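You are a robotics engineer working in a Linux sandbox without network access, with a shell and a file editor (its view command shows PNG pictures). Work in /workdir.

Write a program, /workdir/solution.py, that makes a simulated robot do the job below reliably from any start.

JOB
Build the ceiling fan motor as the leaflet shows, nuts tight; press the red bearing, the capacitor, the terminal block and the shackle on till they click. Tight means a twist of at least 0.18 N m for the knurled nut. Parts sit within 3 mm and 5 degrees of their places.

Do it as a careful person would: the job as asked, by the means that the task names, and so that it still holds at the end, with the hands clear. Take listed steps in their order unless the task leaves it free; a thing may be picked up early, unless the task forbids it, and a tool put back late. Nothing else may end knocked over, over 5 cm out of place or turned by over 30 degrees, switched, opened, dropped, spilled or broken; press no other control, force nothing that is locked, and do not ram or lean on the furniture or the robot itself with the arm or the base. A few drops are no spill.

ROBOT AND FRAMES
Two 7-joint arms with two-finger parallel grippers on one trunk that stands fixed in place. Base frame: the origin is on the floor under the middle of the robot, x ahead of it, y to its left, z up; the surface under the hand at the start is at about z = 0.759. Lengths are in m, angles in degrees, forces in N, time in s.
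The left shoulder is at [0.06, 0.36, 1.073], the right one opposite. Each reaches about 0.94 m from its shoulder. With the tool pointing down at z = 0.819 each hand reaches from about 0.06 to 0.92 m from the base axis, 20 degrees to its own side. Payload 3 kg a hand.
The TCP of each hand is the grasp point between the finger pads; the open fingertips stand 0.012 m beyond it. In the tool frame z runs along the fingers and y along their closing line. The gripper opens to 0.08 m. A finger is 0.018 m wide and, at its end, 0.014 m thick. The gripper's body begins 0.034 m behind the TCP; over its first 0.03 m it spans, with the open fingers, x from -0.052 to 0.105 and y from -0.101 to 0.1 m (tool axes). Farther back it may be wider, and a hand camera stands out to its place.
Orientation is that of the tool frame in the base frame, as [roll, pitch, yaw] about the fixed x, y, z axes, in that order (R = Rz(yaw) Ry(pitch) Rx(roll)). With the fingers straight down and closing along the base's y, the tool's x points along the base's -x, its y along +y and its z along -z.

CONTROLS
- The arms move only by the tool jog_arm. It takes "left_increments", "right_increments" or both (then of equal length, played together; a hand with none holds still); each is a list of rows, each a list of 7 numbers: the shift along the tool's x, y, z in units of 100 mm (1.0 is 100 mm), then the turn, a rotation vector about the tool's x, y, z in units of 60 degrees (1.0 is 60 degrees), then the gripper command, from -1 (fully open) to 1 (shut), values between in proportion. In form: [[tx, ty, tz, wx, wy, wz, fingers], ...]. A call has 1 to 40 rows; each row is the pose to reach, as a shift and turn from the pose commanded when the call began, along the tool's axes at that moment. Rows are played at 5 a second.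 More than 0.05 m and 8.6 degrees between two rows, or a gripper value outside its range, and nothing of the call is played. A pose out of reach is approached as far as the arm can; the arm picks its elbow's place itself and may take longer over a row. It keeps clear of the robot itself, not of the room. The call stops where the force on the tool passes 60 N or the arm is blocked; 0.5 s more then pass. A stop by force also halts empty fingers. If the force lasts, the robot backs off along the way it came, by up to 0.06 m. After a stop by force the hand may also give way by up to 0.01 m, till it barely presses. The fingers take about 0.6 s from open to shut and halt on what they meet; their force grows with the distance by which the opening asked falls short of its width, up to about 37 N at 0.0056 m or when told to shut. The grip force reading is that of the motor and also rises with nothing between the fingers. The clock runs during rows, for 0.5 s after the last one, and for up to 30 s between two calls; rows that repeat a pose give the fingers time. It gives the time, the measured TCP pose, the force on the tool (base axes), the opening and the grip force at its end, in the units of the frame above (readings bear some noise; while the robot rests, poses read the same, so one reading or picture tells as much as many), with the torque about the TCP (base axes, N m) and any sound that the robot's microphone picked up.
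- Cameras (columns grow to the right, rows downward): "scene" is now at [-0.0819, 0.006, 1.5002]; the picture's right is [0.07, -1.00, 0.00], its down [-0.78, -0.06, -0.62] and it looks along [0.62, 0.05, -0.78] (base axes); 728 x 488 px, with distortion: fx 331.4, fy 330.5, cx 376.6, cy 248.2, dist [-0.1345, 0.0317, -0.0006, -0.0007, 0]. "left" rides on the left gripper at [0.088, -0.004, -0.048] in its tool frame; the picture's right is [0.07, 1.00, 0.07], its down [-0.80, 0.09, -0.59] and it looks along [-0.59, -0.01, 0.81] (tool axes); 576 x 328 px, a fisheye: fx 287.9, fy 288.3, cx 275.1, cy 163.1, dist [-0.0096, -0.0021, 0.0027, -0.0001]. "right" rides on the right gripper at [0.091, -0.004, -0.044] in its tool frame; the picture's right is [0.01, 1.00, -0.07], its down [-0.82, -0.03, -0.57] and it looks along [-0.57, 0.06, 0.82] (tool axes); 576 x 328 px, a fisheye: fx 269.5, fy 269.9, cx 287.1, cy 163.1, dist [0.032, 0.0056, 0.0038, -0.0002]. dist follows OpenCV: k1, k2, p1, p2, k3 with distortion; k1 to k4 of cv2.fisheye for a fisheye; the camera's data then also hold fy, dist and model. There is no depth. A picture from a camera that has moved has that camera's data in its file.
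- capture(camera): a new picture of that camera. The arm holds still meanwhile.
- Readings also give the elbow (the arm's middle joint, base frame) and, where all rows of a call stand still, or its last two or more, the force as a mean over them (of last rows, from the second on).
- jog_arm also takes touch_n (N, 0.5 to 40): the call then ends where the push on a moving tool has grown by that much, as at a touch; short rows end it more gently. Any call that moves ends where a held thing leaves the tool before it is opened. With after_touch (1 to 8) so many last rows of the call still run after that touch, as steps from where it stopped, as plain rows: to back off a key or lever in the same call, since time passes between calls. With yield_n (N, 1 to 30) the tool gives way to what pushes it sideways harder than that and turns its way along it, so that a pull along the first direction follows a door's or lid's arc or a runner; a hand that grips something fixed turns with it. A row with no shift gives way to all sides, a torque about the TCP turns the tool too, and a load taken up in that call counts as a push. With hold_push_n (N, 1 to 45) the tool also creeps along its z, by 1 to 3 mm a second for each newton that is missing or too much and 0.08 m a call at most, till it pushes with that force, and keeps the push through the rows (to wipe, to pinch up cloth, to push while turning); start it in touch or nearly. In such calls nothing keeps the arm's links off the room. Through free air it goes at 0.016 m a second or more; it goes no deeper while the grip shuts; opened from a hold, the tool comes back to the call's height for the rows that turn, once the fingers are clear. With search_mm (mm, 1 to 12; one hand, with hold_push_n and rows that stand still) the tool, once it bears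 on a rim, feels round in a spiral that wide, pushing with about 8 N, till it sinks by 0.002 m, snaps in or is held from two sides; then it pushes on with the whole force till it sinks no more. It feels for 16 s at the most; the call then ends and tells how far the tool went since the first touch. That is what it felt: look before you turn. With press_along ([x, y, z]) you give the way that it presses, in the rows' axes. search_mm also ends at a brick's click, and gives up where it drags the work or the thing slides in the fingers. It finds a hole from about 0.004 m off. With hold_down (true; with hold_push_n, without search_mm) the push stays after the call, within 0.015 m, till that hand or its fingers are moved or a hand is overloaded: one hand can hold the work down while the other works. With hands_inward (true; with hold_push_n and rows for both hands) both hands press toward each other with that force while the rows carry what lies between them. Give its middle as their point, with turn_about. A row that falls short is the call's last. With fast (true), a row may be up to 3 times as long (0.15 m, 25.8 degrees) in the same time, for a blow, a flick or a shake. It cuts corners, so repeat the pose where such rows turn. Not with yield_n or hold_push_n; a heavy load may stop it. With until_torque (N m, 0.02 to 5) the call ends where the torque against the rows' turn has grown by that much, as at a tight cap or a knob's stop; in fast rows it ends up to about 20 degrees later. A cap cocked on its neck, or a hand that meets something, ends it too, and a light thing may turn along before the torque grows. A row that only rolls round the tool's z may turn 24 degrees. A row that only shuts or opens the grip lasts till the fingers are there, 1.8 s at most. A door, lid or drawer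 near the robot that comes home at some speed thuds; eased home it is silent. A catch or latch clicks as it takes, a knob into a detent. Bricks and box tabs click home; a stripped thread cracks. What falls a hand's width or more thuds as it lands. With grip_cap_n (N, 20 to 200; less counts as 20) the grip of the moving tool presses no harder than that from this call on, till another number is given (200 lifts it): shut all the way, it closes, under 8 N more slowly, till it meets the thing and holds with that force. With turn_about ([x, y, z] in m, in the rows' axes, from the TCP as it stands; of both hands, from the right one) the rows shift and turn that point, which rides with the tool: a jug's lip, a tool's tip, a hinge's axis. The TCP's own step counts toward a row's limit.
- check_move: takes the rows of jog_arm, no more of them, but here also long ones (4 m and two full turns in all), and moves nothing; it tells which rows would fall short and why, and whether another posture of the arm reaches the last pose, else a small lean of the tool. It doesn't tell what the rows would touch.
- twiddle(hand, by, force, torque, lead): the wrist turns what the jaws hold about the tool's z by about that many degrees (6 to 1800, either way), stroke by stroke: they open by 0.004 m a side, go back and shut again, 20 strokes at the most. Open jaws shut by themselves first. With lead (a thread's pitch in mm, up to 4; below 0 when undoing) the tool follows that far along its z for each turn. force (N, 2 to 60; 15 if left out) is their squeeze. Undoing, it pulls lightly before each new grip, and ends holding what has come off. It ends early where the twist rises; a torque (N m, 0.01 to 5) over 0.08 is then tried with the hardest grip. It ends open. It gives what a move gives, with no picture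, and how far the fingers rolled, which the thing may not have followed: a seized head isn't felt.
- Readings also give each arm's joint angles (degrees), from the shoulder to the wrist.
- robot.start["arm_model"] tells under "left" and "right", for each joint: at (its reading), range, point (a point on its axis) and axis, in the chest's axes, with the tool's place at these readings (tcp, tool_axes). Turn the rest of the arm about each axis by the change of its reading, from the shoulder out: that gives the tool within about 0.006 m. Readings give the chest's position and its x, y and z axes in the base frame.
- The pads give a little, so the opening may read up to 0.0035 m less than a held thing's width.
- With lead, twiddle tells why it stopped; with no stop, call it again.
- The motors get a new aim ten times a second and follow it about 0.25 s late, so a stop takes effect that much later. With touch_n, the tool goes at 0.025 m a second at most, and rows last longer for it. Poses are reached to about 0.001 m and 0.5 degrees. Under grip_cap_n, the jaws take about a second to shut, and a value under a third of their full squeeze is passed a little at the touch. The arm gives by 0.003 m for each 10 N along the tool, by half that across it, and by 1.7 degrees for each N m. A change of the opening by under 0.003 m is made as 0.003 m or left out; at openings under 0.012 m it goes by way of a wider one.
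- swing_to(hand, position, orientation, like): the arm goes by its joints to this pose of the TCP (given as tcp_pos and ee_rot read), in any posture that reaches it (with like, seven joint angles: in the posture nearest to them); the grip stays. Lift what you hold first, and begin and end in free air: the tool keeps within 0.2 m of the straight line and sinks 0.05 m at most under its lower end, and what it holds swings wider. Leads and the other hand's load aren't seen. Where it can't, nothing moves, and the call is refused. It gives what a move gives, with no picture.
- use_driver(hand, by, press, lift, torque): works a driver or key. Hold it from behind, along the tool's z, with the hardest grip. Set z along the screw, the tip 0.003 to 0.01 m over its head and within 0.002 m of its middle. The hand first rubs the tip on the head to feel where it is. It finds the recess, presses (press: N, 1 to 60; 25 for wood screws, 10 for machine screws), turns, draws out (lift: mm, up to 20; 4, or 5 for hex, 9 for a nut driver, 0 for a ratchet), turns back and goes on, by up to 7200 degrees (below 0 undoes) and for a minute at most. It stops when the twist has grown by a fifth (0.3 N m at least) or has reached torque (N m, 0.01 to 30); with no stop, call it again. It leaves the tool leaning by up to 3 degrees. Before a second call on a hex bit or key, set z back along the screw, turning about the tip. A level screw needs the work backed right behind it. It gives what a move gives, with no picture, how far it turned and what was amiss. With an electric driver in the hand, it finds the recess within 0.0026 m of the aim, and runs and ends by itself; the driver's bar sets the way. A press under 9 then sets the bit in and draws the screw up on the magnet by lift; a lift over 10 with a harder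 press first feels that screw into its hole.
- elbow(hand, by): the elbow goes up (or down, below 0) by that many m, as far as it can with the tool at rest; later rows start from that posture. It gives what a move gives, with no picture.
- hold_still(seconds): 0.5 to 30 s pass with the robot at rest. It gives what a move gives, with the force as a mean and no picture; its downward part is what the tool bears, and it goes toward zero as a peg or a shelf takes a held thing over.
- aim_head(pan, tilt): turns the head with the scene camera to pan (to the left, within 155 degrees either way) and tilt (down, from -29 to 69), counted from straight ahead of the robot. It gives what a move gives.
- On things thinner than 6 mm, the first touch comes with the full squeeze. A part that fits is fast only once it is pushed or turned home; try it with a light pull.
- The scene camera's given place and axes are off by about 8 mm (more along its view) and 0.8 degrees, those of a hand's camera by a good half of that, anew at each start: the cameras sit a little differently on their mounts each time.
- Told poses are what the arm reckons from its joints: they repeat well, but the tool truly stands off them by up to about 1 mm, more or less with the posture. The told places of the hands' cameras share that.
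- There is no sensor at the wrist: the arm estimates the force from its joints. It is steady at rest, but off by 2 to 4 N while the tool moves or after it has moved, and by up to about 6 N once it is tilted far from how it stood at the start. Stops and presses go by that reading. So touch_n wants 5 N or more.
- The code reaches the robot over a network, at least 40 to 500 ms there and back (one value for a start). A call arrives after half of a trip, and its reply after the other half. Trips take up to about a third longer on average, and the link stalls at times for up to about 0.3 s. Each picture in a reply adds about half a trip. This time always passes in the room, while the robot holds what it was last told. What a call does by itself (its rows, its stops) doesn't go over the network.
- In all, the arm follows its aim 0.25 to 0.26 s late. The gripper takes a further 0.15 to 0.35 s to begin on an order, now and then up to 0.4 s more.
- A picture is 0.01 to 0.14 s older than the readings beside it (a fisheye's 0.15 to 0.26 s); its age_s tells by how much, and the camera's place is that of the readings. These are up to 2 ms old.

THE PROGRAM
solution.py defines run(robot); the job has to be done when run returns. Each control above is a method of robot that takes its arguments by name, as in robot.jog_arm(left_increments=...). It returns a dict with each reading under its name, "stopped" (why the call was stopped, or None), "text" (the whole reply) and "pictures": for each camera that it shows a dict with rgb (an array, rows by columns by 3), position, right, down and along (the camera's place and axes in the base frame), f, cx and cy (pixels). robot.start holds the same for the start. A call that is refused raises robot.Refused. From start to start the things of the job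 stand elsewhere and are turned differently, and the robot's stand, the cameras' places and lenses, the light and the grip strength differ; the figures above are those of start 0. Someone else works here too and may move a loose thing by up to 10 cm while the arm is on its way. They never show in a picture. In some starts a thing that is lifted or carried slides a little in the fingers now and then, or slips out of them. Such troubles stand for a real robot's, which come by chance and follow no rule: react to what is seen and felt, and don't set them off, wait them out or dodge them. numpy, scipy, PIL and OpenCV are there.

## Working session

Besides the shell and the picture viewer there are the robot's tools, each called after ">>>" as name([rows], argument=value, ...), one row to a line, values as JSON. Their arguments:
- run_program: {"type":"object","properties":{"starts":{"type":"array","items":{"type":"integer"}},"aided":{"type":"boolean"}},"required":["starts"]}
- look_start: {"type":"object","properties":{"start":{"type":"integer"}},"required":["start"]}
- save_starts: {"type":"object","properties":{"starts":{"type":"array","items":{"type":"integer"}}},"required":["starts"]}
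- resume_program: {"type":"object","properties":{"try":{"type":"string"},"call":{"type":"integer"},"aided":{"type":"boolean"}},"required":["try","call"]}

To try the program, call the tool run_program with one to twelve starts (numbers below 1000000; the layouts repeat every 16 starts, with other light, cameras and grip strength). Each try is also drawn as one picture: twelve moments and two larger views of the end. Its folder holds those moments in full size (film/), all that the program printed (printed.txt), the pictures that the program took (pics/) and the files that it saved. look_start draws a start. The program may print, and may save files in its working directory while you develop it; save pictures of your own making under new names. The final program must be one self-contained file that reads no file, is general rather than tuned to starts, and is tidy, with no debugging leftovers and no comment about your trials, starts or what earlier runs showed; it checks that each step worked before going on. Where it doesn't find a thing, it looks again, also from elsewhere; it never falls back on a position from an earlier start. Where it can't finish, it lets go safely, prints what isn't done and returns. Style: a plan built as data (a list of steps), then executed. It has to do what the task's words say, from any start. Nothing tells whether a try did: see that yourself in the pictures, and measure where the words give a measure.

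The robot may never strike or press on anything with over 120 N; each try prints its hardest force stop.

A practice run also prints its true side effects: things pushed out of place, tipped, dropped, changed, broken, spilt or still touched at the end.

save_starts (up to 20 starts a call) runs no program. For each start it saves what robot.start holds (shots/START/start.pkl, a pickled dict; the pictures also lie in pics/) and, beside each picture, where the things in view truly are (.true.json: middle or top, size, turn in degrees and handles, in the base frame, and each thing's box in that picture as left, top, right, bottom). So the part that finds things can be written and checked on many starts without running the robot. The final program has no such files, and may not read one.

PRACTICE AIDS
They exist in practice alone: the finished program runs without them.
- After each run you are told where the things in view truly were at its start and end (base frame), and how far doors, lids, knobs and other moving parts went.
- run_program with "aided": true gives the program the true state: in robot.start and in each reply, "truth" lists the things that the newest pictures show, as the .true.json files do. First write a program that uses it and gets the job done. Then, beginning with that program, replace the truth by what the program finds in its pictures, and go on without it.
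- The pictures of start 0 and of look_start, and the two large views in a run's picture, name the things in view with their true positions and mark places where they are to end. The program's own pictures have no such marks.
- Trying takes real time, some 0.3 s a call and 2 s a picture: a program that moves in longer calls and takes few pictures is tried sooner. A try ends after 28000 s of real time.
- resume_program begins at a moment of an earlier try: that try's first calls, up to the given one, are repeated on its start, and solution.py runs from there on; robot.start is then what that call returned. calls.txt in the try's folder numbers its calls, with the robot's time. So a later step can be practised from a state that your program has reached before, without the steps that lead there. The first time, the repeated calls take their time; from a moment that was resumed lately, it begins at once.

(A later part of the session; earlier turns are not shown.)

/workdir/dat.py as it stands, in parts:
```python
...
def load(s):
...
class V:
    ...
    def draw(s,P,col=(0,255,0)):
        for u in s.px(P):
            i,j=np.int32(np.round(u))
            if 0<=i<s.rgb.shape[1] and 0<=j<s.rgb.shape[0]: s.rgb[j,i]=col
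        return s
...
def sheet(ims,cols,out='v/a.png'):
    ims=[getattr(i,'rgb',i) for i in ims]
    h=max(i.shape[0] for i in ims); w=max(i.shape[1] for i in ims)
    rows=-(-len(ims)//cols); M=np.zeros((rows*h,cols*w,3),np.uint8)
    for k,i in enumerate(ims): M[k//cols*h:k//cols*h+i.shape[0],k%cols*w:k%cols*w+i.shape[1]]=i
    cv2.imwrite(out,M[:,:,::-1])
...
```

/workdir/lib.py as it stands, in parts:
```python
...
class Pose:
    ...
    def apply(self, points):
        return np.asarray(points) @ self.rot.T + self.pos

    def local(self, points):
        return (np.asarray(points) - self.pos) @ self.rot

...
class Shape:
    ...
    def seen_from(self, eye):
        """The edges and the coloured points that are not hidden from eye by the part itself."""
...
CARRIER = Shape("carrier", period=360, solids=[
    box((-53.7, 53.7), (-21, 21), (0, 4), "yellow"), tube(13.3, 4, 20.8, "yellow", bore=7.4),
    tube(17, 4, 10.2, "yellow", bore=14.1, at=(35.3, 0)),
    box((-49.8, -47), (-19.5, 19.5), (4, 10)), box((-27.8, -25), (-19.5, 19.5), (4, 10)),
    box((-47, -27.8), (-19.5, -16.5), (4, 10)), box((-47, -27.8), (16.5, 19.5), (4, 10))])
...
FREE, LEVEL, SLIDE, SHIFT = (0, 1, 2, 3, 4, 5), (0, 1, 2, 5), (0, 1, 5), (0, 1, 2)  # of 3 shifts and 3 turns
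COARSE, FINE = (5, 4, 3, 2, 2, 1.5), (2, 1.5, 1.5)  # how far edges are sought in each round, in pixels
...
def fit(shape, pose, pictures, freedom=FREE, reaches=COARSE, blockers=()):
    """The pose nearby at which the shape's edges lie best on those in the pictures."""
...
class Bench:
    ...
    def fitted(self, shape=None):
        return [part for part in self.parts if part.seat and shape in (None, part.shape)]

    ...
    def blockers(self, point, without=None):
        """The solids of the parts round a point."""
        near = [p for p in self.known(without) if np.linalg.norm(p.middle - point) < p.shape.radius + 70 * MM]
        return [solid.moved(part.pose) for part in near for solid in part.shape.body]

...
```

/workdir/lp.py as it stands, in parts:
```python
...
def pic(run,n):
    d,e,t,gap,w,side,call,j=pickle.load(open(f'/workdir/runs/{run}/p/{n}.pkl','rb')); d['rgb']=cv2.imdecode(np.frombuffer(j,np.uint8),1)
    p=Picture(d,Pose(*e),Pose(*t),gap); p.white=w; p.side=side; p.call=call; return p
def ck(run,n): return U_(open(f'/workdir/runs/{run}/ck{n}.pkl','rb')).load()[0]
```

```bash
cd /workdir && cat src/i_hold.py src/j_steps.py
```

```text
# ------------------------------------------------------------------------- taking and carrying

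LIGHT_TOUCH, FIRM_TOUCH = 7, 20  # newtons
CATCH = 0.5 * MM  # a hole finds its pin from this far off


class Hold:
    """A part in the fingers. pose is the part's pose in the tool frame."""

    def __init__(self, shop, part, transfer):
        self.shop, self.part, self.arm, self.grasp = shop, part, transfer.arm, transfer.grasp
        self.opening = transfer.opening
        self.pose = self.grasp.tool.inverse()
        self.looks = self.origin = None

    def take(self, pictures):
        """Goes over the part, makes sure that it is still there, and grips it."""
        shop, arm, part, grasp = self.shop, self.arm, self.part, self.grasp
        tool = part.pose @ grasp.tool
        above = (shop.bench.relief().depth(tool.apply(finger_points(0)), 6).max() + 8 * MM) * Z
        shop.travel(arm, tool.shifted(above), self.opening)
        picture, blockers = arm.look(), shop.bench.blockers(part.middle, part)
        own = [p for p in (*pictures, picture) if np.array_equal(p.focal, picture.focal)]
        pose = fit(part.shape, part.pose, own, SLIDE, COARSE[2:], blockers)
        score = match(part.shape, fit(part.shape, pose, [picture], SLIDE, FINE, blockers), [picture], blockers=blockers)[0]
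        log("hover", score, pose.pos - part.pose.pos, pose.yaw - part.pose.yaw, fit(part.shape, pose, [picture], SLIDE, FINE, blockers).pos - pose.pos)  # DEV
        if score < 0.4 * part.shape.least:
            raise Trouble(f"the {part.shape.name} has moved")
        part.pose, tool = pose, pose @ grasp.tool
        arm.settle(tool.shifted(above), within=0.7 * MM)
        arm.move(tool.shifted(-3 * MM * Z * grasp.grounded), (1 if grasp.grounded else 3) * MM, touch_n=LIGHT_TOUCH)
        arrived = arm.pose.near(tool, 2.5 * MM, 2)
        if arrived:
            arm.grip(0)
        log("gripped", arrived, arm.gap / MM, grasp.width / MM, arm.pose.pos - tool.pos)  # DEV
        if not (arrived and self.firm):
            arm.grip(self.opening)
            arm.move(tool.shifted(above), 10 * MM)
            raise Trouble(f"the fingers missed the {part.shape.name}")
        self.pose = self.pose.shifted(arm.pose.local(tool.pos) * (1, 0, 1))
        self.origin, self.down = part.pose, -arm.pose.rot[2]
        self.looks = fit(part.shape, self.pose, [arm.look().in_frame(arm.pose)], SHIFT, FINE)
        log("looks", self.looks.pos - self.pose.pos)  # DEV
        part.lose(part.middle)

    @property
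    def firm(self):
        return -4 * MM < self.arm.gap - self.grasp.width < 2.5 * MM

    @property
    def where(self):
        """The part's pose in the base frame."""
        return self.arm.pose @ self.pose

    def tool_for(self, pose):
        return pose @ self.pose.inverse()

    def check(self, picture):
        """Takes note if a picture shows that the part has slid down or turned in the fingers."""
        shape, pictures, ticks = self.part.shape, [picture.in_frame(picture.tool)], np.arange(0, 9, 0.5) * MM
        shifts = lattice(ticks, ticks) @ [self.down, -picture.tool.rot[2]]
        finds = []
        for angle in np.array([0, 1, -1, 2, -2, 3, -3, 5, -5]) * np.degrees(0.7 * MM / max(shape.radius, shape.height)):
            swung = Pose().turned(turn(Y, angle), about=5 * MM * Z)
            scores = match(shape, swung @ self.looks, pictures, shifts)
            scores[0] *= 1.15 if angle == 0 else 1
            finds.append((scores.max() / (1 + 0.08 * bool(angle)), swung.shifted(shifts[scores.argmax()])))
        score, slip = max(finds, key=lambda find: find[0])
        log("SLID" if not slip.near(Pose(), 1e-4, 0.1) else "in hand", score, slip.pos, turn_vector(slip.rot)[1], match(shape, self.looks, pictures)[0])  # DEV
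        if score > 0.5 * shape.least:
            self.pose, self.looks = slip @ self.pose, slip @ self.looks

    def carry(self, pose):
        """Lifts the part gently and brings it to a pose."""
        if self.arm.move(self.arm.aim.shifted(8 * MM * Z), 3 * MM) and self.firm:
            self.shop.travel(self.arm, self.tool_for(pose), hold=self)
        if not self.firm:
            raise Trouble(f"the {self.part.shape.name} slipped out")

    def lower(self, pose, touch=LIGHT_TOUCH, stride=2 * MM):
        """Moves the part to a pose until it meets something; gives how far above the pose it then is."""
        self.arm.move(self.tool_for(pose), stride, touch_n=touch)
        log("lower", touch, self.where.pos - pose.pos, "F", self.arm.force * MM, self.arm.heard)  # DEV
        return (self.where.pos - pose.pos)[2]

    def feel_in(self, seat, touch, enough):
        """Lowers the part; where it meets a rim, tries the likeliest places nearby. Tells whether it got that low."""
        lever = self.part.shape.radius * np.radians(1)
        doubt = np.random.default_rng(0).standard_t(4, (3000, 3)) * (0.7, 0.7, 0.4 * bool(self.part.shape.period)) * MM
        guesses, level = doubt, np.inf
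        aim = seat
        for _ in range(30):
            short = self.lower(aim, touch)
            if short < enough or not self.firm:
                return short < enough
            tried = np.array([*(self.where.pos - seat.pos)[:2], wrap(self.where.yaw - seat.yaw) * lever * doubt[:, 2].any()])
            if short < level - 4 * MM:
                guesses, level = doubt + tried / 2, short
            guesses = guesses[np.linalg.norm(guesses - tried, axis=1) > CATCH]
            x, y, arc = guesses[KDTree(guesses).query_ball_point(guesses[:300], CATCH, return_length=True).argmax()]
            aim = seat.shifted(np.array([x, y, 0])).turned(turn(Z, arc / lever))
            clear = self.tool_for(aim.shifted((short + 2.5 * MM) * Z))
            self.arm.follow([self.arm.aim.at_height(clear.pos[2])] * 2 + [clear] * 2)
        return False

    def let_go(self):
        """Takes the push off, opens, and draws the fingers up clear of the part."""
        arm = self.arm
        arm.move(arm.pose.shifted(0.3 * MM * Z), 2 * MM)
        self.part.pose, self.part.last_seen = self.where, self.where.pos
        arm.grip(self.grasp.width + 7 * MM)
        arm.move(arm.aim.shifted(20 * MM * Z), 7 * MM)

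    def put_down(self, pose):
        self.carry(pose.shifted(12 * MM * Z))
        self.lower(pose.shifted(-2 * MM * Z))
        self.let_go()

    def give_back(self):
        """After a failure, puts the part back where it lay, or notes where it fell."""
        try:
            if self.origin and not self.part.pose and self.firm:
                self.put_down(self.origin)
        finally:
            if not self.part.pose:
                self.part.lose(self.where.pos)


# ------------------------------------------------------------------------- the kinds of step

HARDEST_PRESS = 50  # newtons


@dataclass
class Survey:
    """Finds the bench and the parts on it."""
    name: str

    def do(self, shop):
        shop.get_bearings()
        shop.bench.search(shop.survey())
        shop.bench.add_props()


@dataclass
class Fit:
    """Puts one part in its place.

    seat: its place in the housing's frame.
    guide: the fitted part that it goes into or onto.
    lead: how far above its seat it first meets the guide, in millimetres.
    drop: from how far above its seat it may be let go, in millimetres.
    press_gap: the opening with which the fingertips can press on it, in millimetres.
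    clicks: whether it has to be pressed until it clicks.
    touch: the push with which it is felt in, in newtons.
    """
    name: str
    shape: Shape
    seat: Pose
    guide: Shape
    lead: float
    drop: float
    press_gap: float = None
    clicks: bool = False
    touch: float = LIGHT_TOUCH
    part: Part = None
    clicked: bool = False
    shunned: list = field(default_factory=list)

    def do(self, shop):
        bench = shop.bench
        self.part = self.part or self.choose_part(bench)
        if not self.part.pose and self.shunned:
            self.inspect(shop)
        if not (self.on_guide(bench) or self.is_home(bench)):
            self.fetch(shop)
            self.inspect(shop)
        if self.on_guide(bench) and not self.is_home(bench):
            self.press(shop)
            self.inspect(shop)
        if not self.is_home(bench):
            raise Trouble(f"the {self.shape.name} is not home")
        self.part.seat = self.seat

    def choose_part(self, bench):
        """Of like parts, the one with the most room round it."""
        def room(part):
            others = [p for p in bench.known(without=part) if p.shape in (HOUSING, *KIT)]
            return min(np.linalg.norm(p.middle - part.middle) - p.shape.radius for p in others) if part.pose else -1

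        return max((part for part in bench.parts if part.shape is self.shape and not part.seat), key=room)

    def place(self, bench):
        """The seat in the base frame, going by where the guide was last seen."""
        guide = bench.fitted(self.guide)[0]
        pose = guide.pose @ guide.seat.inverse() @ self.seat
        return Pose(pose.apply(self.lead * MM * Z), turn(Z, pose.yaw)).at_height(bench.frame.pos[2] + self.seat.pos[2])

    def error(self, bench):
        """The part's pose in its seat's frame."""
        return self.place(bench).inverse() @ self.part.pose

    def on_guide(self, bench):
        """Whether the part is so placed that a press may bring it home."""
        if not self.part.pose or self.press_gap is None:
            return False
        error = self.error(bench)
        return np.linalg.norm(error.pos[:2]) < 2 * MM and error.tilt < 6 and error.pos[2] < (self.lead + 0.5) * MM

    def is_home(self, bench):
        return bool(self.part.pose) and self.clicked >= self.clicks and self.error(bench).near(Pose(), 2.5 * MM, 3.5)

    def fetch(self, shop):
        """Takes the part and puts it onto its guide, by way of the board if it has to be turned over."""
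        bench, part = shop.bench, self.part
        for _ in range(4):
            pictures = shop.examine(part)
            direct = plan_transfer(bench, shop.arms, part, [self.place(bench)], self.drop * MM, self.shunned)
            transfer = direct or self.plan_detour(shop)
            if direct and shop.motor_seen_by is not transfer.arm:
                shop.watch_motor(transfer.arm, self.seat.apply(self.lead / 2 * MM * Z), self.guide)
            self.shunned.append(part.pose @ transfer.grasp.tool)
            hold = Hold(shop, part, transfer)
            try:
                hold.take(pictures)
                if direct:
                    return self.insert(shop.bench, hold, transfer)
                hold.put_down(transfer.goal @ transfer.spin)
            finally:
                hold.give_back()
        raise Trouble(f"the {self.shape.name} would not come to lie right")

    def plan_detour(self, shop):
        """A transfer to a free spot that leaves the part upright, or on its side with its top ahead, or as it lies."""
        spot = shop.bench.free_spot(self.part)
        for rot in (np.eye(3), turn(Y, 90) @ turn(Z, 90), self.part.pose.rot):
            goals = [self.shape.lying(turn(Z, yaw) @ rot, spot) for yaw in (0, 45, -45, 90, -90)]
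            transfer = plan_transfer(shop.bench, shop.arms, self.part, goals, 8 * MM, self.shunned,
                                     makeshift=rot is self.part.pose.rot)
            if transfer:
                return transfer
        raise Trouble(f"there is no way to grip the {self.shape.name}")

    def insert(self, bench, hold, transfer):
        """Brings the held part over its guide, looks once more, feels it in and lets it go."""
        arm, lead, seat = hold.arm, self.lead * MM, self.place(bench) @ transfer.spin
        hold.carry(seat.shifted((lead + 12 * MM) * Z))
        hold.check(arm.look())
        arm.heard = ""
        arm.settle(hold.tool_for(seat.shifted((lead + 3 * MM) * Z)))
        lowest = transfer.rise - 1 * MM
        went_in = hold.feel_in(seat.shifted(lowest * Z), self.touch, self.drop * MM - lowest)
        if not went_in:
            raise Trouble(f"the {self.shape.name} did not go in")
        hold.let_go()
        self.clicked = "snap" in arm.heard

    def inspect(self, shop):
        """Sees how far along its guide the part has got; counts it as lost if it is not there."""
        bench, shape, part, seat = shop.bench, self.shape, self.part, self.place(shop.bench)
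        pictures = shop.views(shop.working, seat.apply(shape.middle), 0.13 + 0.6 * shape.radius, subject=part)
        blockers, ticks = bench.blockers(seat.pos, part), np.arange(-3, 4) * MM
        heights = [seat.shifted(rise * Z) for rise in np.arange(0, self.lead + 5, 5) * MM]
        level = best_match(shape, heights, pictures, lattice(ticks, ticks, ticks[1:-1]), blockers)[1]
        level = fit(shape, level, pictures, LEVEL, COARSE if shape.period else FINE, blockers)
        leaning = fit(shape, level, pictures, FREE, COARSE, blockers)
        score, other = (match(shape, pose, pictures, blockers=blockers)[0] for pose in (level, leaning))
        part.pose = leaning if other > 1.15 * score else level
        log("inspect", score, other, self.error(bench).pos, "tilt", leaning.tilt, "yaw", self.error(bench).yaw, truth(shape, part.pose))  # DEV
        if max(score, other) < 0.7 * shape.least:
            part.lose(part.last_seen)
        seen, part.seat = part.pose, self.seat if part.pose and self.error(bench).near(Pose(), 3 * MM, 3) else None
        shop.motor_seen_by = shop.working if bench.track_motor(pictures, self.guide) else None
        part.pose, part.seat = seen, None

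    def pressing_pose(self, shop):
        """An arm and a tool pose at which the fingertips lie on top of the part when it is home."""
        bench, seat, choices = shop.bench, self.place(shop.bench), []
        relief, top = bench.relief(without=self.part), seat.apply(self.shape.height * Z)
        for arm, yaw, tilt in itertools.product(shop.arms, range(90, 450, 180 if self.shape is SHACKLE else 15), (0, 50)):
            rot = seat.rot @ turn(Z, yaw) @ turn(Y, tilt) @ DOWN
            tool = Pose(top - rot @ (-HALF_PAD * np.sign(tilt), 0, FINGERTIP), rot)
            if relief.depth(tool.apply(arm.outline(self.press_gap * MM + 6 * MM)), 3).max() < 0:
                choices.append((arm.strain(tool) + tilt + 10 * (arm is not shop.working), arm, tool))
        for _, arm, tool in sorted(choices, key=lambda choice: choice[0]):
            if within_reach(bench, arm, tool):
                return arm, tool
        raise Trouble(f"there is no room to press the {self.shape.name}")

    def press(self, shop):
        """Presses the part down with the fingertips, harder and harder until it is home."""
        arm, tool = self.pressing_pose(shop)
        start = tool.shifted((self.error(shop.bench).pos[2] + 12 * MM) * Z)
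        clear = max(0.0, shop.bench.relief().depth(start.apply(finger_points(0)), 3).max() + 5 * MM)
        shop.travel(arm, start.shifted(clear * Z), self.press_gap * MM)
        arm.settle(start.shifted(clear * Z), within=0.7 * MM)
        unloaded, arm.heard = arm.force[2], ""
        arm.move(tool.shifted(-3 * MM * Z), 3 * MM, touch_n=15)
        for _ in range(60):
            push, short = arm.force[2] - unloaded, arm.pose.pos[2] - tool.pos[2]
            self.clicked |= "snap" in arm.heard
            log("  press", push, short / MM, arm.heard)  # DEV
            if push > HARDEST_PRESS or (self.clicked if self.clicks else push > 15 and short < 1 * MM):
                break
            arm.move(arm.aim.shifted(-1.5 * MM * Z))
        arm.move(start, 5 * MM)


@dataclass
class Tighten:
    """Runs the nuts down crosswise, so that the cover stays level, and then turns each one tight.

    run: how far the nuts have to go down, in millimetres, at one turn for each.
    twist: the torque at which a nut counts as tight, in newton metres.
    """
    name: str
    run: float
    twist: float
    turned: dict = field(default_factory=dict)

    STROKE, OPEN = 100, 34 * MM

    def do(self, shop):
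        nuts = shop.bench.fitted(NUT)
        for goal, nut in itertools.product((360 * self.run - 290, 360 * self.run), nuts):
            if self.turned.setdefault(nut, 0) < goal:
                self.run_down(shop, nut, goal)
        for nut in 2 * nuts:
            self.turn_tight(shop, nut)

    def tool_on(self, shop, nut, angle):
        """The tool's pose on a nut, that many degrees into a stroke, with the camera facing the shaft."""
        housing = shop.bench.housing.pose
        top = housing.apply(self.seat_after(nut, angle).apply((NUT.height - 0.5 * MM) * Z))
        return Pose(top, turn(Z, heading(housing.pos - top) + self.STROKE / 2 - angle) @ DOWN)

    def seat_after(self, nut, angle):
        """A nut's place in the housing's frame once it is turned that much farther."""
        before, after = np.minimum((self.turned[nut] + np.array([0, angle])) / 360, self.run)
        return nut.seat.shifted((before - after) * MM * Z)

    def reach_round(self, shop, nut):
        """Brings open fingers round a nut; gives the arm."""
        arm = shop.arm_for(nut.middle)
        shop.watch_motor(arm, nut.seat.pos)
        tool = self.tool_on(shop, nut, 0)
        shop.travel(arm, tool.shifted(22 * MM * Z), self.OPEN)
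        if not arm.move(tool, 4 * MM, touch_n=LIGHT_TOUCH):
            raise Trouble("the fingers do not get round a nut")
        arm.settle(tool)
        return arm

    def sweep(self, shop, arm, nut, angles):
        if not arm.follow([self.tool_on(shop, nut, angle) for angle in angles]):
            arm.grip(self.OPEN)
            raise Trouble(f"turning a nut was stopped ({arm.stopped})")

    def grip(self, arm):
        arm.grip(0)
        if abs(arm.gap - 2 * NUT.radius) > 3.5 * MM:
            arm.grip(self.OPEN)
            raise Trouble("the fingers missed a nut")

    def go_back(self, shop, arm, nut, angle):
        """Opens after a stroke and turns back to its start."""
        arm.grip(self.OPEN)
        nut.seat = self.seat_after(nut, angle)
        nut.pose = shop.bench.housing.pose @ nut.seat
        self.turned[nut] += angle
        shop.motor_seen_by = None
        arm.follow(line(arm.aim, self.tool_on(shop, nut, 0), 10 * MM, swing=20))

    def run_down(self, shop, nut, goal):
        arm = self.reach_round(shop, nut)
        while self.turned[nut] < goal:
            self.grip(arm)
            self.sweep(shop, arm, nut, range(20, self.STROKE + 1, 20))
            tz = arm.torque[2]  # DEV
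            self.go_back(shop, arm, nut, self.STROKE)
        log("run down", self.turned[nut], tz)  # DEV

    def turn_tight(self, shop, nut):
        """Turns a nut in short steps until it resists with the twist asked."""
        arm = self.reach_round(shop, nut)
        for _ in range(8):
            self.sweep(shop, arm, nut, [10])
            idle = arm.torque[2]
            self.grip(arm)
            tz = []  # DEV
            for angle in range(18, self.STROKE + 1, 8):
                self.sweep(shop, arm, nut, [angle])
                tz.append(round(float(arm.torque[2] - idle), 2))  # DEV
                if arm.torque[2] - idle > self.twist:
                    log("tight", self.turned[nut] + angle - 10, idle, tz, arm.heard)  # DEV
                    return self.go_back(shop, arm, nut, angle - 10)
            log("  loose", idle, tz)  # DEV
            self.go_back(shop, arm, nut, angle - 10)
        raise Trouble("a nut does not get tight")
```

```bash
cd /workdir && cat src/m_plan.py src/dev.py build.sh d.sh lg.sh pv.py lp.py ed.py; ls runs | tail -12
```

```text
# ------------------------------------------------------------------------- the plan

def seat_at(z, xy=(0, 0), yaw=0):
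    """A place in the housing's frame, given in millimetres."""
    return Pose(np.array([*xy, z]) * MM, turn(Z, yaw))


def make_plan():
    """The leaflet's steps, in its order."""
    return [
        Survey("find the parts"),
        Fit("press in the red bearing", RED_BEARING, seat_at(-23.7), HOUSING, 4.5, 3, press_gap=0, clicks=True),
        Fit("lay in the rotor ring", ROTOR, seat_at(-7), HOUSING, 7, 6.3),
        Fit("stand the stator in the bearing", STATOR, seat_at(-23.4), RED_BEARING, 15.4, 6),
        Fit("slide on the brass spacer", SPACER, seat_at(7), STATOR, 89, 60, press_gap=18),
        Fit("slide on the blue bearing", BLUE_BEARING, seat_at(18), STATOR, 78, 60, press_gap=18, touch=FIRM_TOUCH),
        Fit("put on the upper cover", COVER, seat_at(2), STATOR, 94, 20),
        *(Fit(f"put on washer {k + 1}", WASHER, seat_at(8, stud), HOUSING, 17, 12, press_gap=10)
          for k, stud in enumerate(STUDS)),
        *(Fit(f"put on nut {k + 1}", NUT, seat_at(15.8, stud), HOUSING, 9.2, 4) for k, stud in enumerate(STUDS)),
        Tighten("tighten the nuts", run=5.8, twist=0.3),
        Fit("slide on the collar", COLLAR, seat_at(40), STATOR, 56, 35, press_gap=18, touch=FIRM_TOUCH),
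        Fit("slide on the carrier", CARRIER, seat_at(54, yaw=-90), STATOR, 42, 20, press_gap=18, touch=FIRM_TOUCH),
        Fit("press on the terminal block", BLOCK, seat_at(58, (0, 37.4), -90), CARRIER, 6, 4, press_gap=0, clicks=True),
        Fit("press on the capacitor", CAPACITOR, seat_at(58, (0, -35.3)), CARRIER, 6.2, 4, press_gap=0, clicks=True),
        Fit("press on the shackle", SHACKLE, seat_at(78, yaw=-90), STATOR, 18, 12, press_gap=12, clicks=True),
    ]


def attempt(step, shop, tries=6):
    """Does a step, trying again after a failure; tells whether it is done."""
    for _ in range(tries):
        try:
            step.do(shop)
            return True
        except (Trouble, shop.robot.Refused) as trouble:
            print(f"{step.name}: {trouble}")
            log_trouble(step, trouble)  # DEV
    return False


def clear_hands(shop):
    """Opens both hands and moves them aside."""
    for arm in sorted(shop.arms, key=lambda arm: arm is not shop.working):
        try:
            arm.grip(max(arm.opening, arm.gap + 7 * MM))
            shop.park(arm)
        except (Trouble, shop.robot.Refused) as trouble:
            print(f"The {arm.side} hand could not be parked: {trouble}")


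def run(robot):
    shop, plan = Workshop(robot), make_plan()
    shop, plan = restore(shop, plan)  # DEV
    while plan and attempt(plan[0], shop):
        plan.pop(0)
        checkpoint(shop, plan)  # DEV
    clear_hands(shop)
    print("Not done: " + "; ".join(step.name for step in plan) if plan else "The motor is built.")
    summary(shop)  # DEV


import os, pickle, time, sys, io, traceback
FINDS = {}
STATE = dict(calls=0, t=0, pics=0, notes=[], sounds=[], maxf=0)
CONF = dict(resume=None, stop=None)
def log(*a):
    def f(v):
        if isinstance(v, np.ndarray): return "(" + " ".join("%.1f" % x for x in v.ravel() * 1000) + ")"
        if isinstance(v, (float, np.floating)): return "%.2f" % v
        return str(v)
    line = "%4d %4.0f p%d " % (STATE["calls"], STATE["t"], STATE["pics"]) + " ".join(f(v) for v in a)
    if a[0] in ("SLID", "searched", "missing", "check_move", "motor not seen", "NOTE"): STATE["notes"].append(str(STATE["calls"]) + ":" + " ".join(f(v) for v in a)[:40])
    if os.getcwd() != "/workdir":
        with open("log.txt", "a") as o: o.write(line + "\n")
    elif os.environ.get("V"): print(line)
def truth(shape, pose):
    t = STATE.get("truth")
    if not t: return ""
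    t = t["things"] if isinstance(t, dict) else t
    m = pose.apply(shape.middle); t = [x for x in t if shape.name.split()[-1] == x["name"].split()[-1] and "centre" in x]
    if not t: return "TRUE none"
    x = min(t, key=lambda x: np.linalg.norm(x["centre"] - m))
    return "TRUE d%s yaw %s tilt %s z %s" % (((x["centre"] - m) / MM).round(1).tolist(), x.get("yaw"), x.get("tilt"), x.get("foot_top_z"))
def log_reply(arm):
    r = arm.reply; STATE["t"] = r["t"]; STATE["maxf"] = max(STATE["maxf"], np.linalg.norm(arm.force))
    h = [l for l in r["text"].splitlines() if "heard" in l]
    if h: STATE["sounds"].append("%d:%s" % (STATE["calls"], h[0][7:30])); log("  ~", h)
    if arm.stopped and "touch" not in arm.stopped: log("  stopped", arm.stopped, arm.pose.pos, arm.force * MM)
def log_picture(arm, picture, data):
    STATE["pics"] += 1
    os.makedirs("p", exist_ok=True)
    d = {k: v for k, v in data.items() if k != "rgb"}
    pickle.dump((d, (arm.mount_error.pos, arm.mount_error.rot), (arm.pose.pos, arm.pose.rot), arm.gap, picture.white, arm.side, STATE["calls"], cv2.imencode(".jpg", picture.rgb, [1, 97, cv2.IMWRITE_JPEG_SAMPLING_FACTOR, 0x111111])[1].tobytes()), open("p/%d.pkl" % STATE["pics"], "wb"))
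def log_trouble(step, trouble):
    log("TROUBLE", step.name, trouble, [f.name for f in traceback.extract_tb(trouble.__traceback__)])
SHAPES = {s.name: s for s in (HOUSING, *KIT, *PROPS.values())}
CLASSES = {k: v for k, v in list(globals().items()) if isinstance(v, type) and v.__module__ == Pose.__module__}
class P_(pickle.Pickler):
    def persistent_id(self, o):
        if isinstance(o, Shape): return ("s", o.name)
        if isinstance(o, type) and CLASSES.get(o.__name__) is o: return ("c", o.__name__)
        if o is STATE.get("robot", 0): return ("r", 0)
class U_(pickle.Unpickler):
    def persistent_load(self, i): return SHAPES[i[1]] if i[0] == "s" else CLASSES[i[1]] if i[0] == "c" else STATE.get("robot")
def checkpoint(shop, plan):
    n = len(make_plan()) - len(plan)
    log("==== done", n, make_plan()[n - 1].name, "q", [a.angles.round().astype(int).tolist() for a in shop.arms])
    with open("ck%d.pkl" % n, "wb") as o: P_(o).dump((shop, STATE["calls"]))
    if CONF["stop"] == n: del plan[:]
def restore(shop, plan):
    if CONF["resume"]:
        name, n = CONF["resume"]
        fresh = shop
        shop, calls = U_(open("/workdir/runs/%s/ck%d.pkl" % (name, n), "rb")).load()
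        for a, b in zip([shop, *shop.arms], [fresh, *fresh.arms]): a.__dict__ = {**b.__dict__, **a.__dict__}
        for a, b in zip(shop.arms, fresh.arms): a.body = b.body
        STATE["calls"] += CONF.get("call", calls)
        for p in shop.bench.known(): p.pose = Pose(p.pose.pos, Rotation.from_matrix(p.pose.rot).as_matrix())
        for a in shop.arms: a._read(STATE["robot"].start)
        return shop, plan[n:]
    return shop, plan
def summary(shop):
    log("END", [(p.shape.name, (p.middle * 1000).round(1).tolist()) for p in shop.bench.fitted()][:1])
    print("sounds", *STATE["sounds"], "| notes", STATE["notes"][:12], "| maxF %.0f pics %d cpu %.0f" % (STATE["maxf"], STATE["pics"], time.process_time()))
class Counting:
    def __init__(self, robot): self._r = robot
    def __getattr__(self, k):
        v = getattr(self._r, k)
        if k in ("start", "Refused"): return v
        def call(*a, **kw):
            STATE["calls"] += 1
            r = v(*a, **kw)
            if r.get("truth"): STATE["truth"] = r["truth"]
            return r
        return call
_run = run
def run(robot):
    STATE["robot"] = Counting(robot)
    _run(STATE["robot"])
cd /workdir; cat src/a_head.py src/b_model.py src/b_parts.py src/c_picture.py src/d_*.py src/e_arm.py src/[f-m]_*.py > all.py; cat all.py src/dev.py > lib.py; grep -v '# DEV' all.py > final.py
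# usage: d.sh [stop] [run n]   (dev build; with run n prints the call to resume from)
cd /workdir; ./build.sh; cp lib.py solution.py
echo "CONF['stop']=${1:-None}" >> solution.py
if [ -n "$2" ]; then echo "CONF['resume']=('$2',$3)" >> solution.py
t=$(grep "==== done $3 " runs/$2/log.txt | awk '{print $1}'); e=$(tail -1 runs/$2/log.txt | awk '{print $1}'); c=$(tail -1 runs/$2/calls.txt | awk '{print $1}')
grep -q " END " runs/$2/log.txt && t=$((t+c-e))
echo "CONF['call']=$t" >> solution.py; echo resume at $t; fi
# lg.sh [run] : compact log
r=${1:-$(ls runs | tail -1)}; grep -v "  stopped stopped in row.*changed by as much" /workdir/runs/$r/log.txt | sed 's/  */ /g' | cut -c1-${W:-170}
# pv.py run cols n1 n2 ...   whole pictures
from lp import *
import sys
sheet([cv2.putText(pic(sys.argv[1],int(n)).rgb.copy(),n,(5,20),0,.6,(255,255,0),1) for n in sys.argv[3:]],int(sys.argv[2]))
from dat import *
def pic(run,n):
    d,e,t,gap,w,side,call,j=pickle.load(open(f'/workdir/runs/{run}/p/{n}.pkl','rb')); d['rgb']=cv2.imdecode(np.frombuffer(j,np.uint8),1)
    p=Picture(d,Pose(*e),Pose(*t),gap); p.white=w; p.side=side; p.call=call; return p
def ck(run,n): return U_(open(f'/workdir/runs/{run}/ck{n}.pkl','rb')).load()[0]
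def sub(f,a,b):
    f='/workdir/src/'+f+'.py'; s=open(f).read(); assert s.count(a)==1,(f,a,s.count(a)); open(f,'w').write(s.replace(a,b,1))
def cut(f,a,b,new):
    f='/workdir/src/'+f+'.py'; s=open(f).read(); assert s.count(a)==1,(f,a,s.count(a)); i=s.index(a); j=s.index(b,i+1) if b else len(s); open(f,'w').write(s[:i]+new+s[j:])
023_start0
024_start0
025_start0
026_start0
027_start0
028_start0
029_start0
030_start0
031_start0
032_start0
033_start0
034_start0
```

```bash
cd /workdir && W=150 sh lg.sh 034_start0 | awk '/==== done 17/{f=1} f' | head -110
```

```text
1501 2521 p105 ==== done 17 slide on the collar q [[35, 10, 5, 130, -1, 40, -94], [14, 0, -20, 129, 0, 51, -6]]
1508 2533 p107 examine carrier 0.66 (376.6 -243.4 786.7) tilt 1.92 yaw -96.03 change (0.1 -0.5 0.2)
1508 2533 p107 plan carrier right cost 4.57 pitch 15.00 open 43.60 yaws -276.05 -275.19 tilts 16.92 15.00 rise 0.00
1511 2538 p108 hover 0.66 (-0.0 0.1 0.0) 0.26 (-0.1 0.1 0.0)
1514 2544 p108 gripped True 25.90 26.60 (0.7 -0.5 0.3)
1515 2544 p109 looks (-0.2 -0.5 0.2)
1519 2551 p110 in hand 0.60 (0.0 0.0 0.0) 0.00 0.52
1523 2561 p110 lower 20 (0.0 0.2 1.4) F (0.1 -0.4 4.4) 
1533 2575 p112 inspect 0.63 0.63 (-0.5 -0.5 0.5) tilt 0.60 yaw 0.92 TRUE d[-0.1, -0.1, -0.9] yaw -95.0 tilt 0 z [0.864, 0.885]
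1533 2575 p112 motor 0.48 0.49 (475.6 -36.3 810.1) -6.81
1533 2575 p112 guide stator (-0.2 0.1 0.0) 0.00
1533 2575 p112 ==== done 18 slide on the carrier q [[38, 5, -2, 130, 0, 45, 42], [14, 0, -20, 129, 0, 51, -6]]
1539 2586 p114 examine terminal block 0.62 (459.1 -404.9 778.2) tilt 0.00 yaw 27.34 change (-0.5 -0.4 1.3)
1539 2586 p114 plan terminal block right cost 17.52 pitch 45.00 open 42.40 yaws -332.66 -274.27 tilts 45.00 45.00 rise 0.00
1542 2592 p115 hover 0.59 (0.1 0.1 0.0) -0.10 (0.2 0.1 0.0)
1545 2598 p115 gripped True 31.00 31.40 (-0.1 0.3 0.6)
1546 2598 p116 looks (0.5 0.1 -0.4)
1550 2607 p117 in hand 0.61 (0.0 0.0 0.0) 0.00 0.53
1553 2612 p117 lower 7 (0.2 -0.0 1.4) F (-1.2 -1.8 2.4) 
1563 2628 p119 inspect 0.50 0.53 (-0.8 -0.2 1.4) tilt 3.02 yaw 2.20 TRUE d[0.3, -0.2, -1.3] yaw -93.0 tilt 3 z [0.867, 0.887]
1563 2628 p119 motor 0.53 0.54 (476.0 -36.4 810.1) -6.79
1563 2628 p119 guide carrier (-0.2 -0.4 0.0) 1.00
1570 2641 p119 ~ ['heard: snap']
1570 2641 p119 press 7.70 -0.17 heard: snap
1578 2652 p121 inspect 0.39 0.40 (-1.2 -0.1 -0.4) tilt 2.37 yaw -0.47 TRUE d[-0.3, -0.2, -0.5] yaw -93.0 tilt 3 z [0.866, 0.886]
1578 2652 p121 motor 0.52 0.54 (475.9 -36.3 810.1) -6.79
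1578 2652 p121 guide carrier (0.0 0.2 0.0) 0.48
1578 2652 p121 ==== done 19 press on the terminal block q [[38, 11, 5, 124, -1, 44, -91], [14, 0, -20, 129, 0, 51, -6]]
1584 2661 p123 examine capacitor 0.58 (422.5 -362.3 781.5) tilt 90.00 yaw -40.87 change (-0.9 2.9 -2.9)
1584 2661 p123 plan capacitor right cost 11.00 pitch 45.00 open 44.00 yaws -314.47 -292.77 tilts 45.11 45.00 rise 0.00
1587 2666 p124 hover 0.58 (-0.1 0.1 0.0) -0.07 (-0.1 0.1 0.0)
1591 2675 p124 gripped True 25.60 27.00 (0.0 0.1 0.2)
1592 2675 p125 looks (1.5 0.1 -0.9)
1596 2683 p126 in hand 0.49 (0.0 0.0 0.0) 0.00 0.43
1605 2697 p126 lower 7 (0.6 -0.4 8.2) F (0.0 0.8 1.7) 
1607 2700 p126 lower 7 (-0.3 -0.2 8.2) F (-0.7 1.5 2.0) 
1609 2704 p126 lower 7 (0.3 -0.3 8.5) F (0.5 -0.1 1.2) 
1611 2707 p126 lower 7 (-0.2 0.4 8.1) F (-1.0 1.0 1.0) 
1613 2710 p126 lower 7 (-0.5 0.2 8.9) F (-0.1 0.8 2.0) 
1615 2713 p126 lower 7 (0.7 -0.3 8.8) F (-0.8 0.1 1.1) 
1617 2717 p126 lower 7 (0.2 -0.1 8.6) F (-0.5 -0.1 0.1) 
1619 2720 p126 lower 7 (0.0 0.2 7.7) F (-1.0 1.0 0.5) 
1621 2724 p126 lower 7 (-0.5 0.6 6.7) F (-0.4 1.8 1.5) 
1623 2727 p126 lower 7 (0.4 -0.1 6.3) F (-2.4 2.2 2.6) 
1625 2731 p126 lower 7 (-0.2 -0.3 6.4) F (-1.9 2.4 1.6) 
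1627 2734 p126 lower 7 (-0.1 -0.5 8.5) F (-1.2 -0.8 2.2) 
1629 2737 p126 lower 7 (-0.0 0.1 8.9) F (-0.4 -0.7 0.0) 
1631 2741 p126 lower 7 (0.6 -0.3 7.6) F (-0.6 2.6 -0.4) 
1633 2744 p126 lower 7 (-0.7 -0.2 9.2) F (-1.3 0.2 -0.5) 
1635 2747 p126 lower 7 (0.1 0.4 8.2) F (-1.0 1.0 -0.1) 
1637 2751 p126 lower 7 (-0.1 -0.1 7.9) F (-1.6 1.5 2.3) 
1639 2754 p126 lower 7 (0.1 -0.2 9.2) F (-0.9 1.9 0.2) 
1641 2758 p126 lower 7 (0.4 0.0 7.6) F (-1.5 0.1 0.3) 
1643 2761 p126 lower 7 (-0.6 0.3 7.5) F (-1.8 0.7 0.5) 
1645 2764 p126 lower 7 (0.5 0.1 6.8) F (-0.5 0.7 0.5) 
1647 2768 p126 lower 7 (-0.3 -0.1 7.7) F (-1.7 0.3 0.0) 
1649 2772 p126 lower 7 (0.1 0.3 6.3) F (-0.8 0.2 1.1) 
1651 2775 p126 lower 7 (-0.4 0.1 8.3) F (-0.4 0.3 0.8) 
1653 2778 p126 lower 7 (0.1 -0.5 8.9) F (-1.2 -0.6 0.4) 
1655 2782 p126 lower 7 (0.4 0.4 7.9) F (-0.3 0.4 0.9) 
1657 2785 p126 lower 7 (-0.1 0.9 7.3) F (0.8 1.6 1.4) 
1659 2788 p126 lower 7 (0.2 0.3 7.1) F (-1.3 0.4 2.6) 
1661 2792 p126 lower 7 (-0.4 -0.9 7.5) F (-1.2 0.0 1.1) 
1663 2795 p126 lower 7 (0.0 -0.3 8.0) F (0.2 1.4 -0.5) 
1668 2807 p126 lower 7 (-0.1 -0.6 2.2) F (-2.0 -1.0 3.5) 
1671 2811 p126 TROUBLE press on the capacitor the capacitor did not go in ['attempt', 'do', 'fetch', 'insert']
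1680 2824 p128 examine capacitor 0.60 (422.3 -363.3 781.6) tilt 90.00 yaw -41.14 change (-0.6 0.2 -0.9)
1680 2824 p128 plan capacitor right cost 16.88 pitch 75.00 open 44.00 yaws -311.87 -272.77 tilts 15.24 75.00 rise 3.26
1683 2829 p129 hover 0.48 (0.1 0.1 0.0) -0.02 (0.2 0.5 0.0)
1686 2836 p129 gripped True 25.60 27.00 (0.4 -0.5 0.3)
1687 2836 p130 looks (1.7 -0.2 -1.1)
1691 2844 p131 SLID 0.35 (0.5 0.0 0.1) 0.00 0.30
1700 2857 p131 lower 7 (-0.4 -0.5 4.7) F (-1.5 1.7 0.3) 
1702 2860 p131 lower 7 (0.4 -0.5 4.6) F (-1.9 2.2 -0.7) 
1704 2864 p131 lower 7 (-0.2 0.0 5.1) F (0.0 0.4 2.0) 
1706 2867 p131 lower 7 (0.5 0.4 4.6) F (-1.3 0.4 1.7) 
1708 2870 p131 lower 7 (0.2 -0.3 4.9) F (-0.1 0.4 1.6) 
1710 2874 p131 lower 7 (-0.5 0.7 4.7) F (0.2 3.1 1.7) 
1712 2877 p131 lower 7 (-0.1 0.7 3.3) F (-1.7 3.9 2.3) 
1714 2880 p131 lower 7 (0.3 0.2 3.4) F (-2.8 3.5 2.4) 
1716 2884 p131 lower 7 (1.0 -0.3 3.3) F (-1.7 3.3 1.7) 
1718 2887 p131 lower 7 (0.5 -0.2 3.6) F (-2.9 3.0 0.6) 
1720 2890 p131 lower 7 (0.3 -0.4 3.9) F (-1.5 2.5 0.9) 
1722 2894 p131 lower 7 (-0.2 -0.9 5.1) F (-2.6 0.5 -0.7) 
1724 2897 p131 lower 7 (-0.1 -0.3 5.6) F (-2.8 0.5 0.1) 
1726 2900 p131 lower 7 (0.6 0.2 5.2) F (-1.6 0.8 -0.9) 
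1728 2904 p131 lower 7 (0.4 -0.0 4.7) F (-2.3 1.5 -0.2) 
1730 2907 p131 lower 7 (-0.5 0.3 4.6) F (-1.3 -0.2 0.3) 
1732 2911 p131 lower 7 (0.2 0.8 3.5) F (-0.6 1.5 1.9) 
1734 2914 p131 lower 7 (0.8 0.5 3.4) F (-0.5 2.3 2.2) 
1736 2918 p131 lower 7 (0.5 0.3 3.1) F (-0.4 0.9 1.0) 
1738 2921 p131 lower 7 (0.2 -0.4 3.7) F (-1.2 1.3 1.0) 
1740 2924 p131 lower 7 (-0.0 -1.0 4.9) F (-0.4 -0.6 1.1) 
1742 2927 p131 lower 7 (-0.3 0.9 6.4) F (-0.8 1.5 -1.0) 
1744 2931 p131 lower 7 (-0.4 0.4 6.2) F (-1.9 0.3 -0.3) 
1746 2934 p131 lower 7 (0.4 1.0 3.7) F (-0.3 1.4 1.7) 
1748 2938 p131 lower 7 (0.7 -0.1 3.7) F (-1.5 0.4 1.9) 
1750 2941 p131 lower 7 (0.2 0.0 3.6) F (-0.4 1.0 2.2) 
1752 2945 p131 lower 7 (0.0 -0.2 4.2) F (-0.7 1.4 -0.5) 
1754 2948 p131 lower 7 (0.6 0.7 3.7) F (-0.9 1.5 2.3) 
1756 2952 p131 lower 7 (-0.4 0.1 3.4) F (-1.3 2.1 2.0) 
1758 2955 p131 lower 7 (-0.4 -1.1 4.7) F (-1.7 0.1 0.7) 
1763 2966 p131 lower 7 (-0.9 0.7 1.8) F (-1.3 -1.1 1.0) 
1766 2970 p131 TROUBLE press on the capacitor the capacitor did not go in ['attempt', 'do', 'fetch', 'insert']
1773 2980 p133 examine capacitor 0.58 (422.0 -363.0 781.5) tilt 90.00 yaw -41.14 change (0.4 -0.5 -0.0)
1773 2980 p133 plan capacitor right cost 16.99 pitch 45.00 open 44.00 yaws -313.10 -292.77 tilts 45.03 45.00 rise 0.00
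1777 2986 p134 hover 0.57 (0.0 0.2 0.0) 0.13 (-0.1 0.3 0.0)
1781 2994 p134 gripped True 25.60 27.00 (-0.2 -0.0 -0.1)
1782 2994 p135 looks (0.9 -0.1 -1.4)
1786 3002 p136 in hand 0.53 (0.0 0.0 0.0) 0.00 0.46
```

```bash
cd /workdir && cat dat.py; ls runs/034_start0 | head -30; cat runs/034_start0/printed.txt | tail -20; ls start0/pics shots/0 shots/0/pics
```

```text
import pickle,numpy as np,cv2
from lib import *
def load(s):
    d=pickle.load(open(f'data/s{s}.pkl','rb')); P=[]
    for p in d['pics']:
        q=Picture(p['data'],Pose(*d['err'][p['side']]),Pose(*p['tool']),p['gap']); q.tag=p['tag']; q.side=p['side']; P.append(q)
    for side in ('left','right'):
        w=np.median([p.finger_tint for p in P if p.side==side],0)
        for p in P:
            if p.side==side: p.white=np.float32(w)
    return P,Pose(*pickle.load(open('data/B.pkl','rb'))[s]),list(d['truth'].values())
class V:
    def __init__(s,p,pt,half,n,gain=1):
        o=p.pose.pos; a=np.array(pt)-o; d=np.linalg.norm(a); a/=d
        r=unit(np.cross(a,Z)) if a[2]>-0.97 else unit(np.cross(a,X)); dn=np.cross(a,r); s.f=n/2*d/half; s.c=n/2-.5; s.pose=Pose(o,np.c_[r,dn,a])
        u,v=np.meshgrid(np.arange(n),np.arange(n))
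        uv=p.project(o+a+((u-s.c)/s.f)[...,None]*r+((v-s.c)/s.f)[...,None]*dn).astype(np.float32)
        s.rgb=cv2.remap(p.rgb,uv[...,0],uv[...,1],cv2.INTER_CUBIC)
        if gain!=1: s.rgb=np.uint8(255*(s.rgb/255.)**(1/gain))
    def px(s,P):
        c=s.pose.local(P).reshape(-1,3); return c[:,:2]/c[:,2:]*s.f+s.c
    def draw(s,P,col=(0,255,0)):
        for u in s.px(P):
            i,j=np.int32(np.round(u))
            if 0<=i<s.rgb.shape[1] and 0<=j<s.rgb.shape[0]: s.rgb[j,i]=col
        return s
    def text(s,t):
        for k,l in enumerate(t.split('\n')): cv2.putText(s.rgb,l,(2,11+12*k),0,0.38,(255,255,0),1)
        return s
def sheet(ims,cols,out='v/a.png'):
    ims=[getattr(i,'rgb',i) for i in ims]
    h=max(i.shape[0] for i in ims); w=max(i.shape[1] for i in ims)
    rows=-(-len(ims)//cols); M=np.zeros((rows*h,cols*w,3),np.uint8)
    for k,i in enumerate(ims): M[k//cols*h:k//cols*h+i.shape[0],k%cols*w:k%cols*w+i.shape[1]]=i
    cv2.imwrite(out,M[:,:,::-1])
def ortho(p,B,x0,x1,y0,y1,z,res):
    A,C=np.meshgrid(np.arange(x1,x0,-res),np.arange(y1,y0,-res),indexing='ij')
    uv=p.project(B.apply(np.stack([A,C,A*0+z],-1))).astype(np.float32)
    return cv2.remap(p.rgb,uv[...,0],uv[...,1],cv2.INTER_CUBIC)
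calls.txt
ck10.pkl
ck11.pkl
ck12.pkl
ck13.pkl
ck14.pkl
ck15.pkl
ck16.pkl
ck17.pkl
ck18.pkl
ck19.pkl
ck8.pkl
ck9.pkl
film
film.png
log.txt
p
pics
printed.txt
solution.py
press on the capacitor: the capacitor did not go in
press on the capacitor: the capacitor did not go in
press on the capacitor: the capacitor did not go in
press on the capacitor: the capacitor did not go in
press on the capacitor: the capacitor did not go in
press on the capacitor: the capacitor did not go in
Not done: press on the capacitor; press on the shackle
sounds 1570:snap | notes ['702:SLID 0.27 (-0.2 0.0 0.0) 1.74 0.22', '1691:SLID 0.35 (0.5 0.0 0.1) 0.00 0.30', '1880:SLID 0.33 (0.2 0.1 2.1) -2.60 0.09', '1975:SLID 0.16 (0.8 -0.5 3.8) 2.60 0.13'] | maxF 8 pics 151 cpu 78
shots/0:
pics
start.pkl

shots/0/pics:
000_left.json
000_left.png
000_left.true.json
000_right.json
000_right.png
000_right.true.json
000_scene.json
000_scene.png
000_scene.true.json

start0/pics:
000_left.json
000_left.png
000_right.json
000_right.png
000_scene.json
000_scene.png
```

```bash
cd /workdir && cat > t25.py <<'E'
from lp import *
import json
for t in json.load(open('shots/0/pics/000_scene.true.json')).get('things',[]) if isinstance(json.load(open('shots/0/pics/000_scene.true.json')),dict) else json.load(open('shots/0/pics/000_scene.true.json')):
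    if any(k in t['name'] for k in ('capac','carrier','block','shackle')): print({k:v for k,v in t.items() if k!='box'})
r='034_start0'; sh=ck(r,19); b=sh.bench
car=b.fitted(CARRIER)[0]; print(car.pose.pos, car.pose.yaw, car.pose.tilt, b.housing.pose.pos)
P=[pic(r,n) for n in (118,119,120,121,126,131)]
ims=[]
pose=fit(CARRIER,car.pose,P[2:4],FREE,COARSE,b.blockers(car.middle,car)); print(pose.pos,pose.yaw,pose.tilt,pose.axis)
print('ring', car.pose.apply([.0353,0,.0102]), pose.apply([.0353,0,.0102]))
for p in P[2:]:
    c=pose.apply([.025,0,.01])
    ims.append(V(p,c,.04,400,1.3))
    v=V(p,c,.04,400,1.3); e=CARRIER.seen_from(pose.local(p.pose.pos))[0]; v.draw(pose.apply(e[:,:3])); ims.append(v)
sheet(ims,4)
E
python t25.py
```

```text
{'name': 'capacitor carrier', 'centre': [0.377, -0.243, 0.786], 'size': [0.108, 0.042, 0.021], 'yaw': -96.0, 'tilt': 0, 'foot_top_z': [0.776, 0.797]}
[ 0.47614005 -0.0361199   0.86454261] -92.7692434038698 0.0 [ 0.47586127 -0.03632232  0.81006538]
[ 0.47644612 -0.03644835  0.86437666] -92.51617025532201 0.7498307709445294 [0.00617076 0.01154045 0.99991437]
ring [ 0.47443458 -0.07137868  0.87474261] [ 0.47495945 -0.07159415  0.87499234]
```

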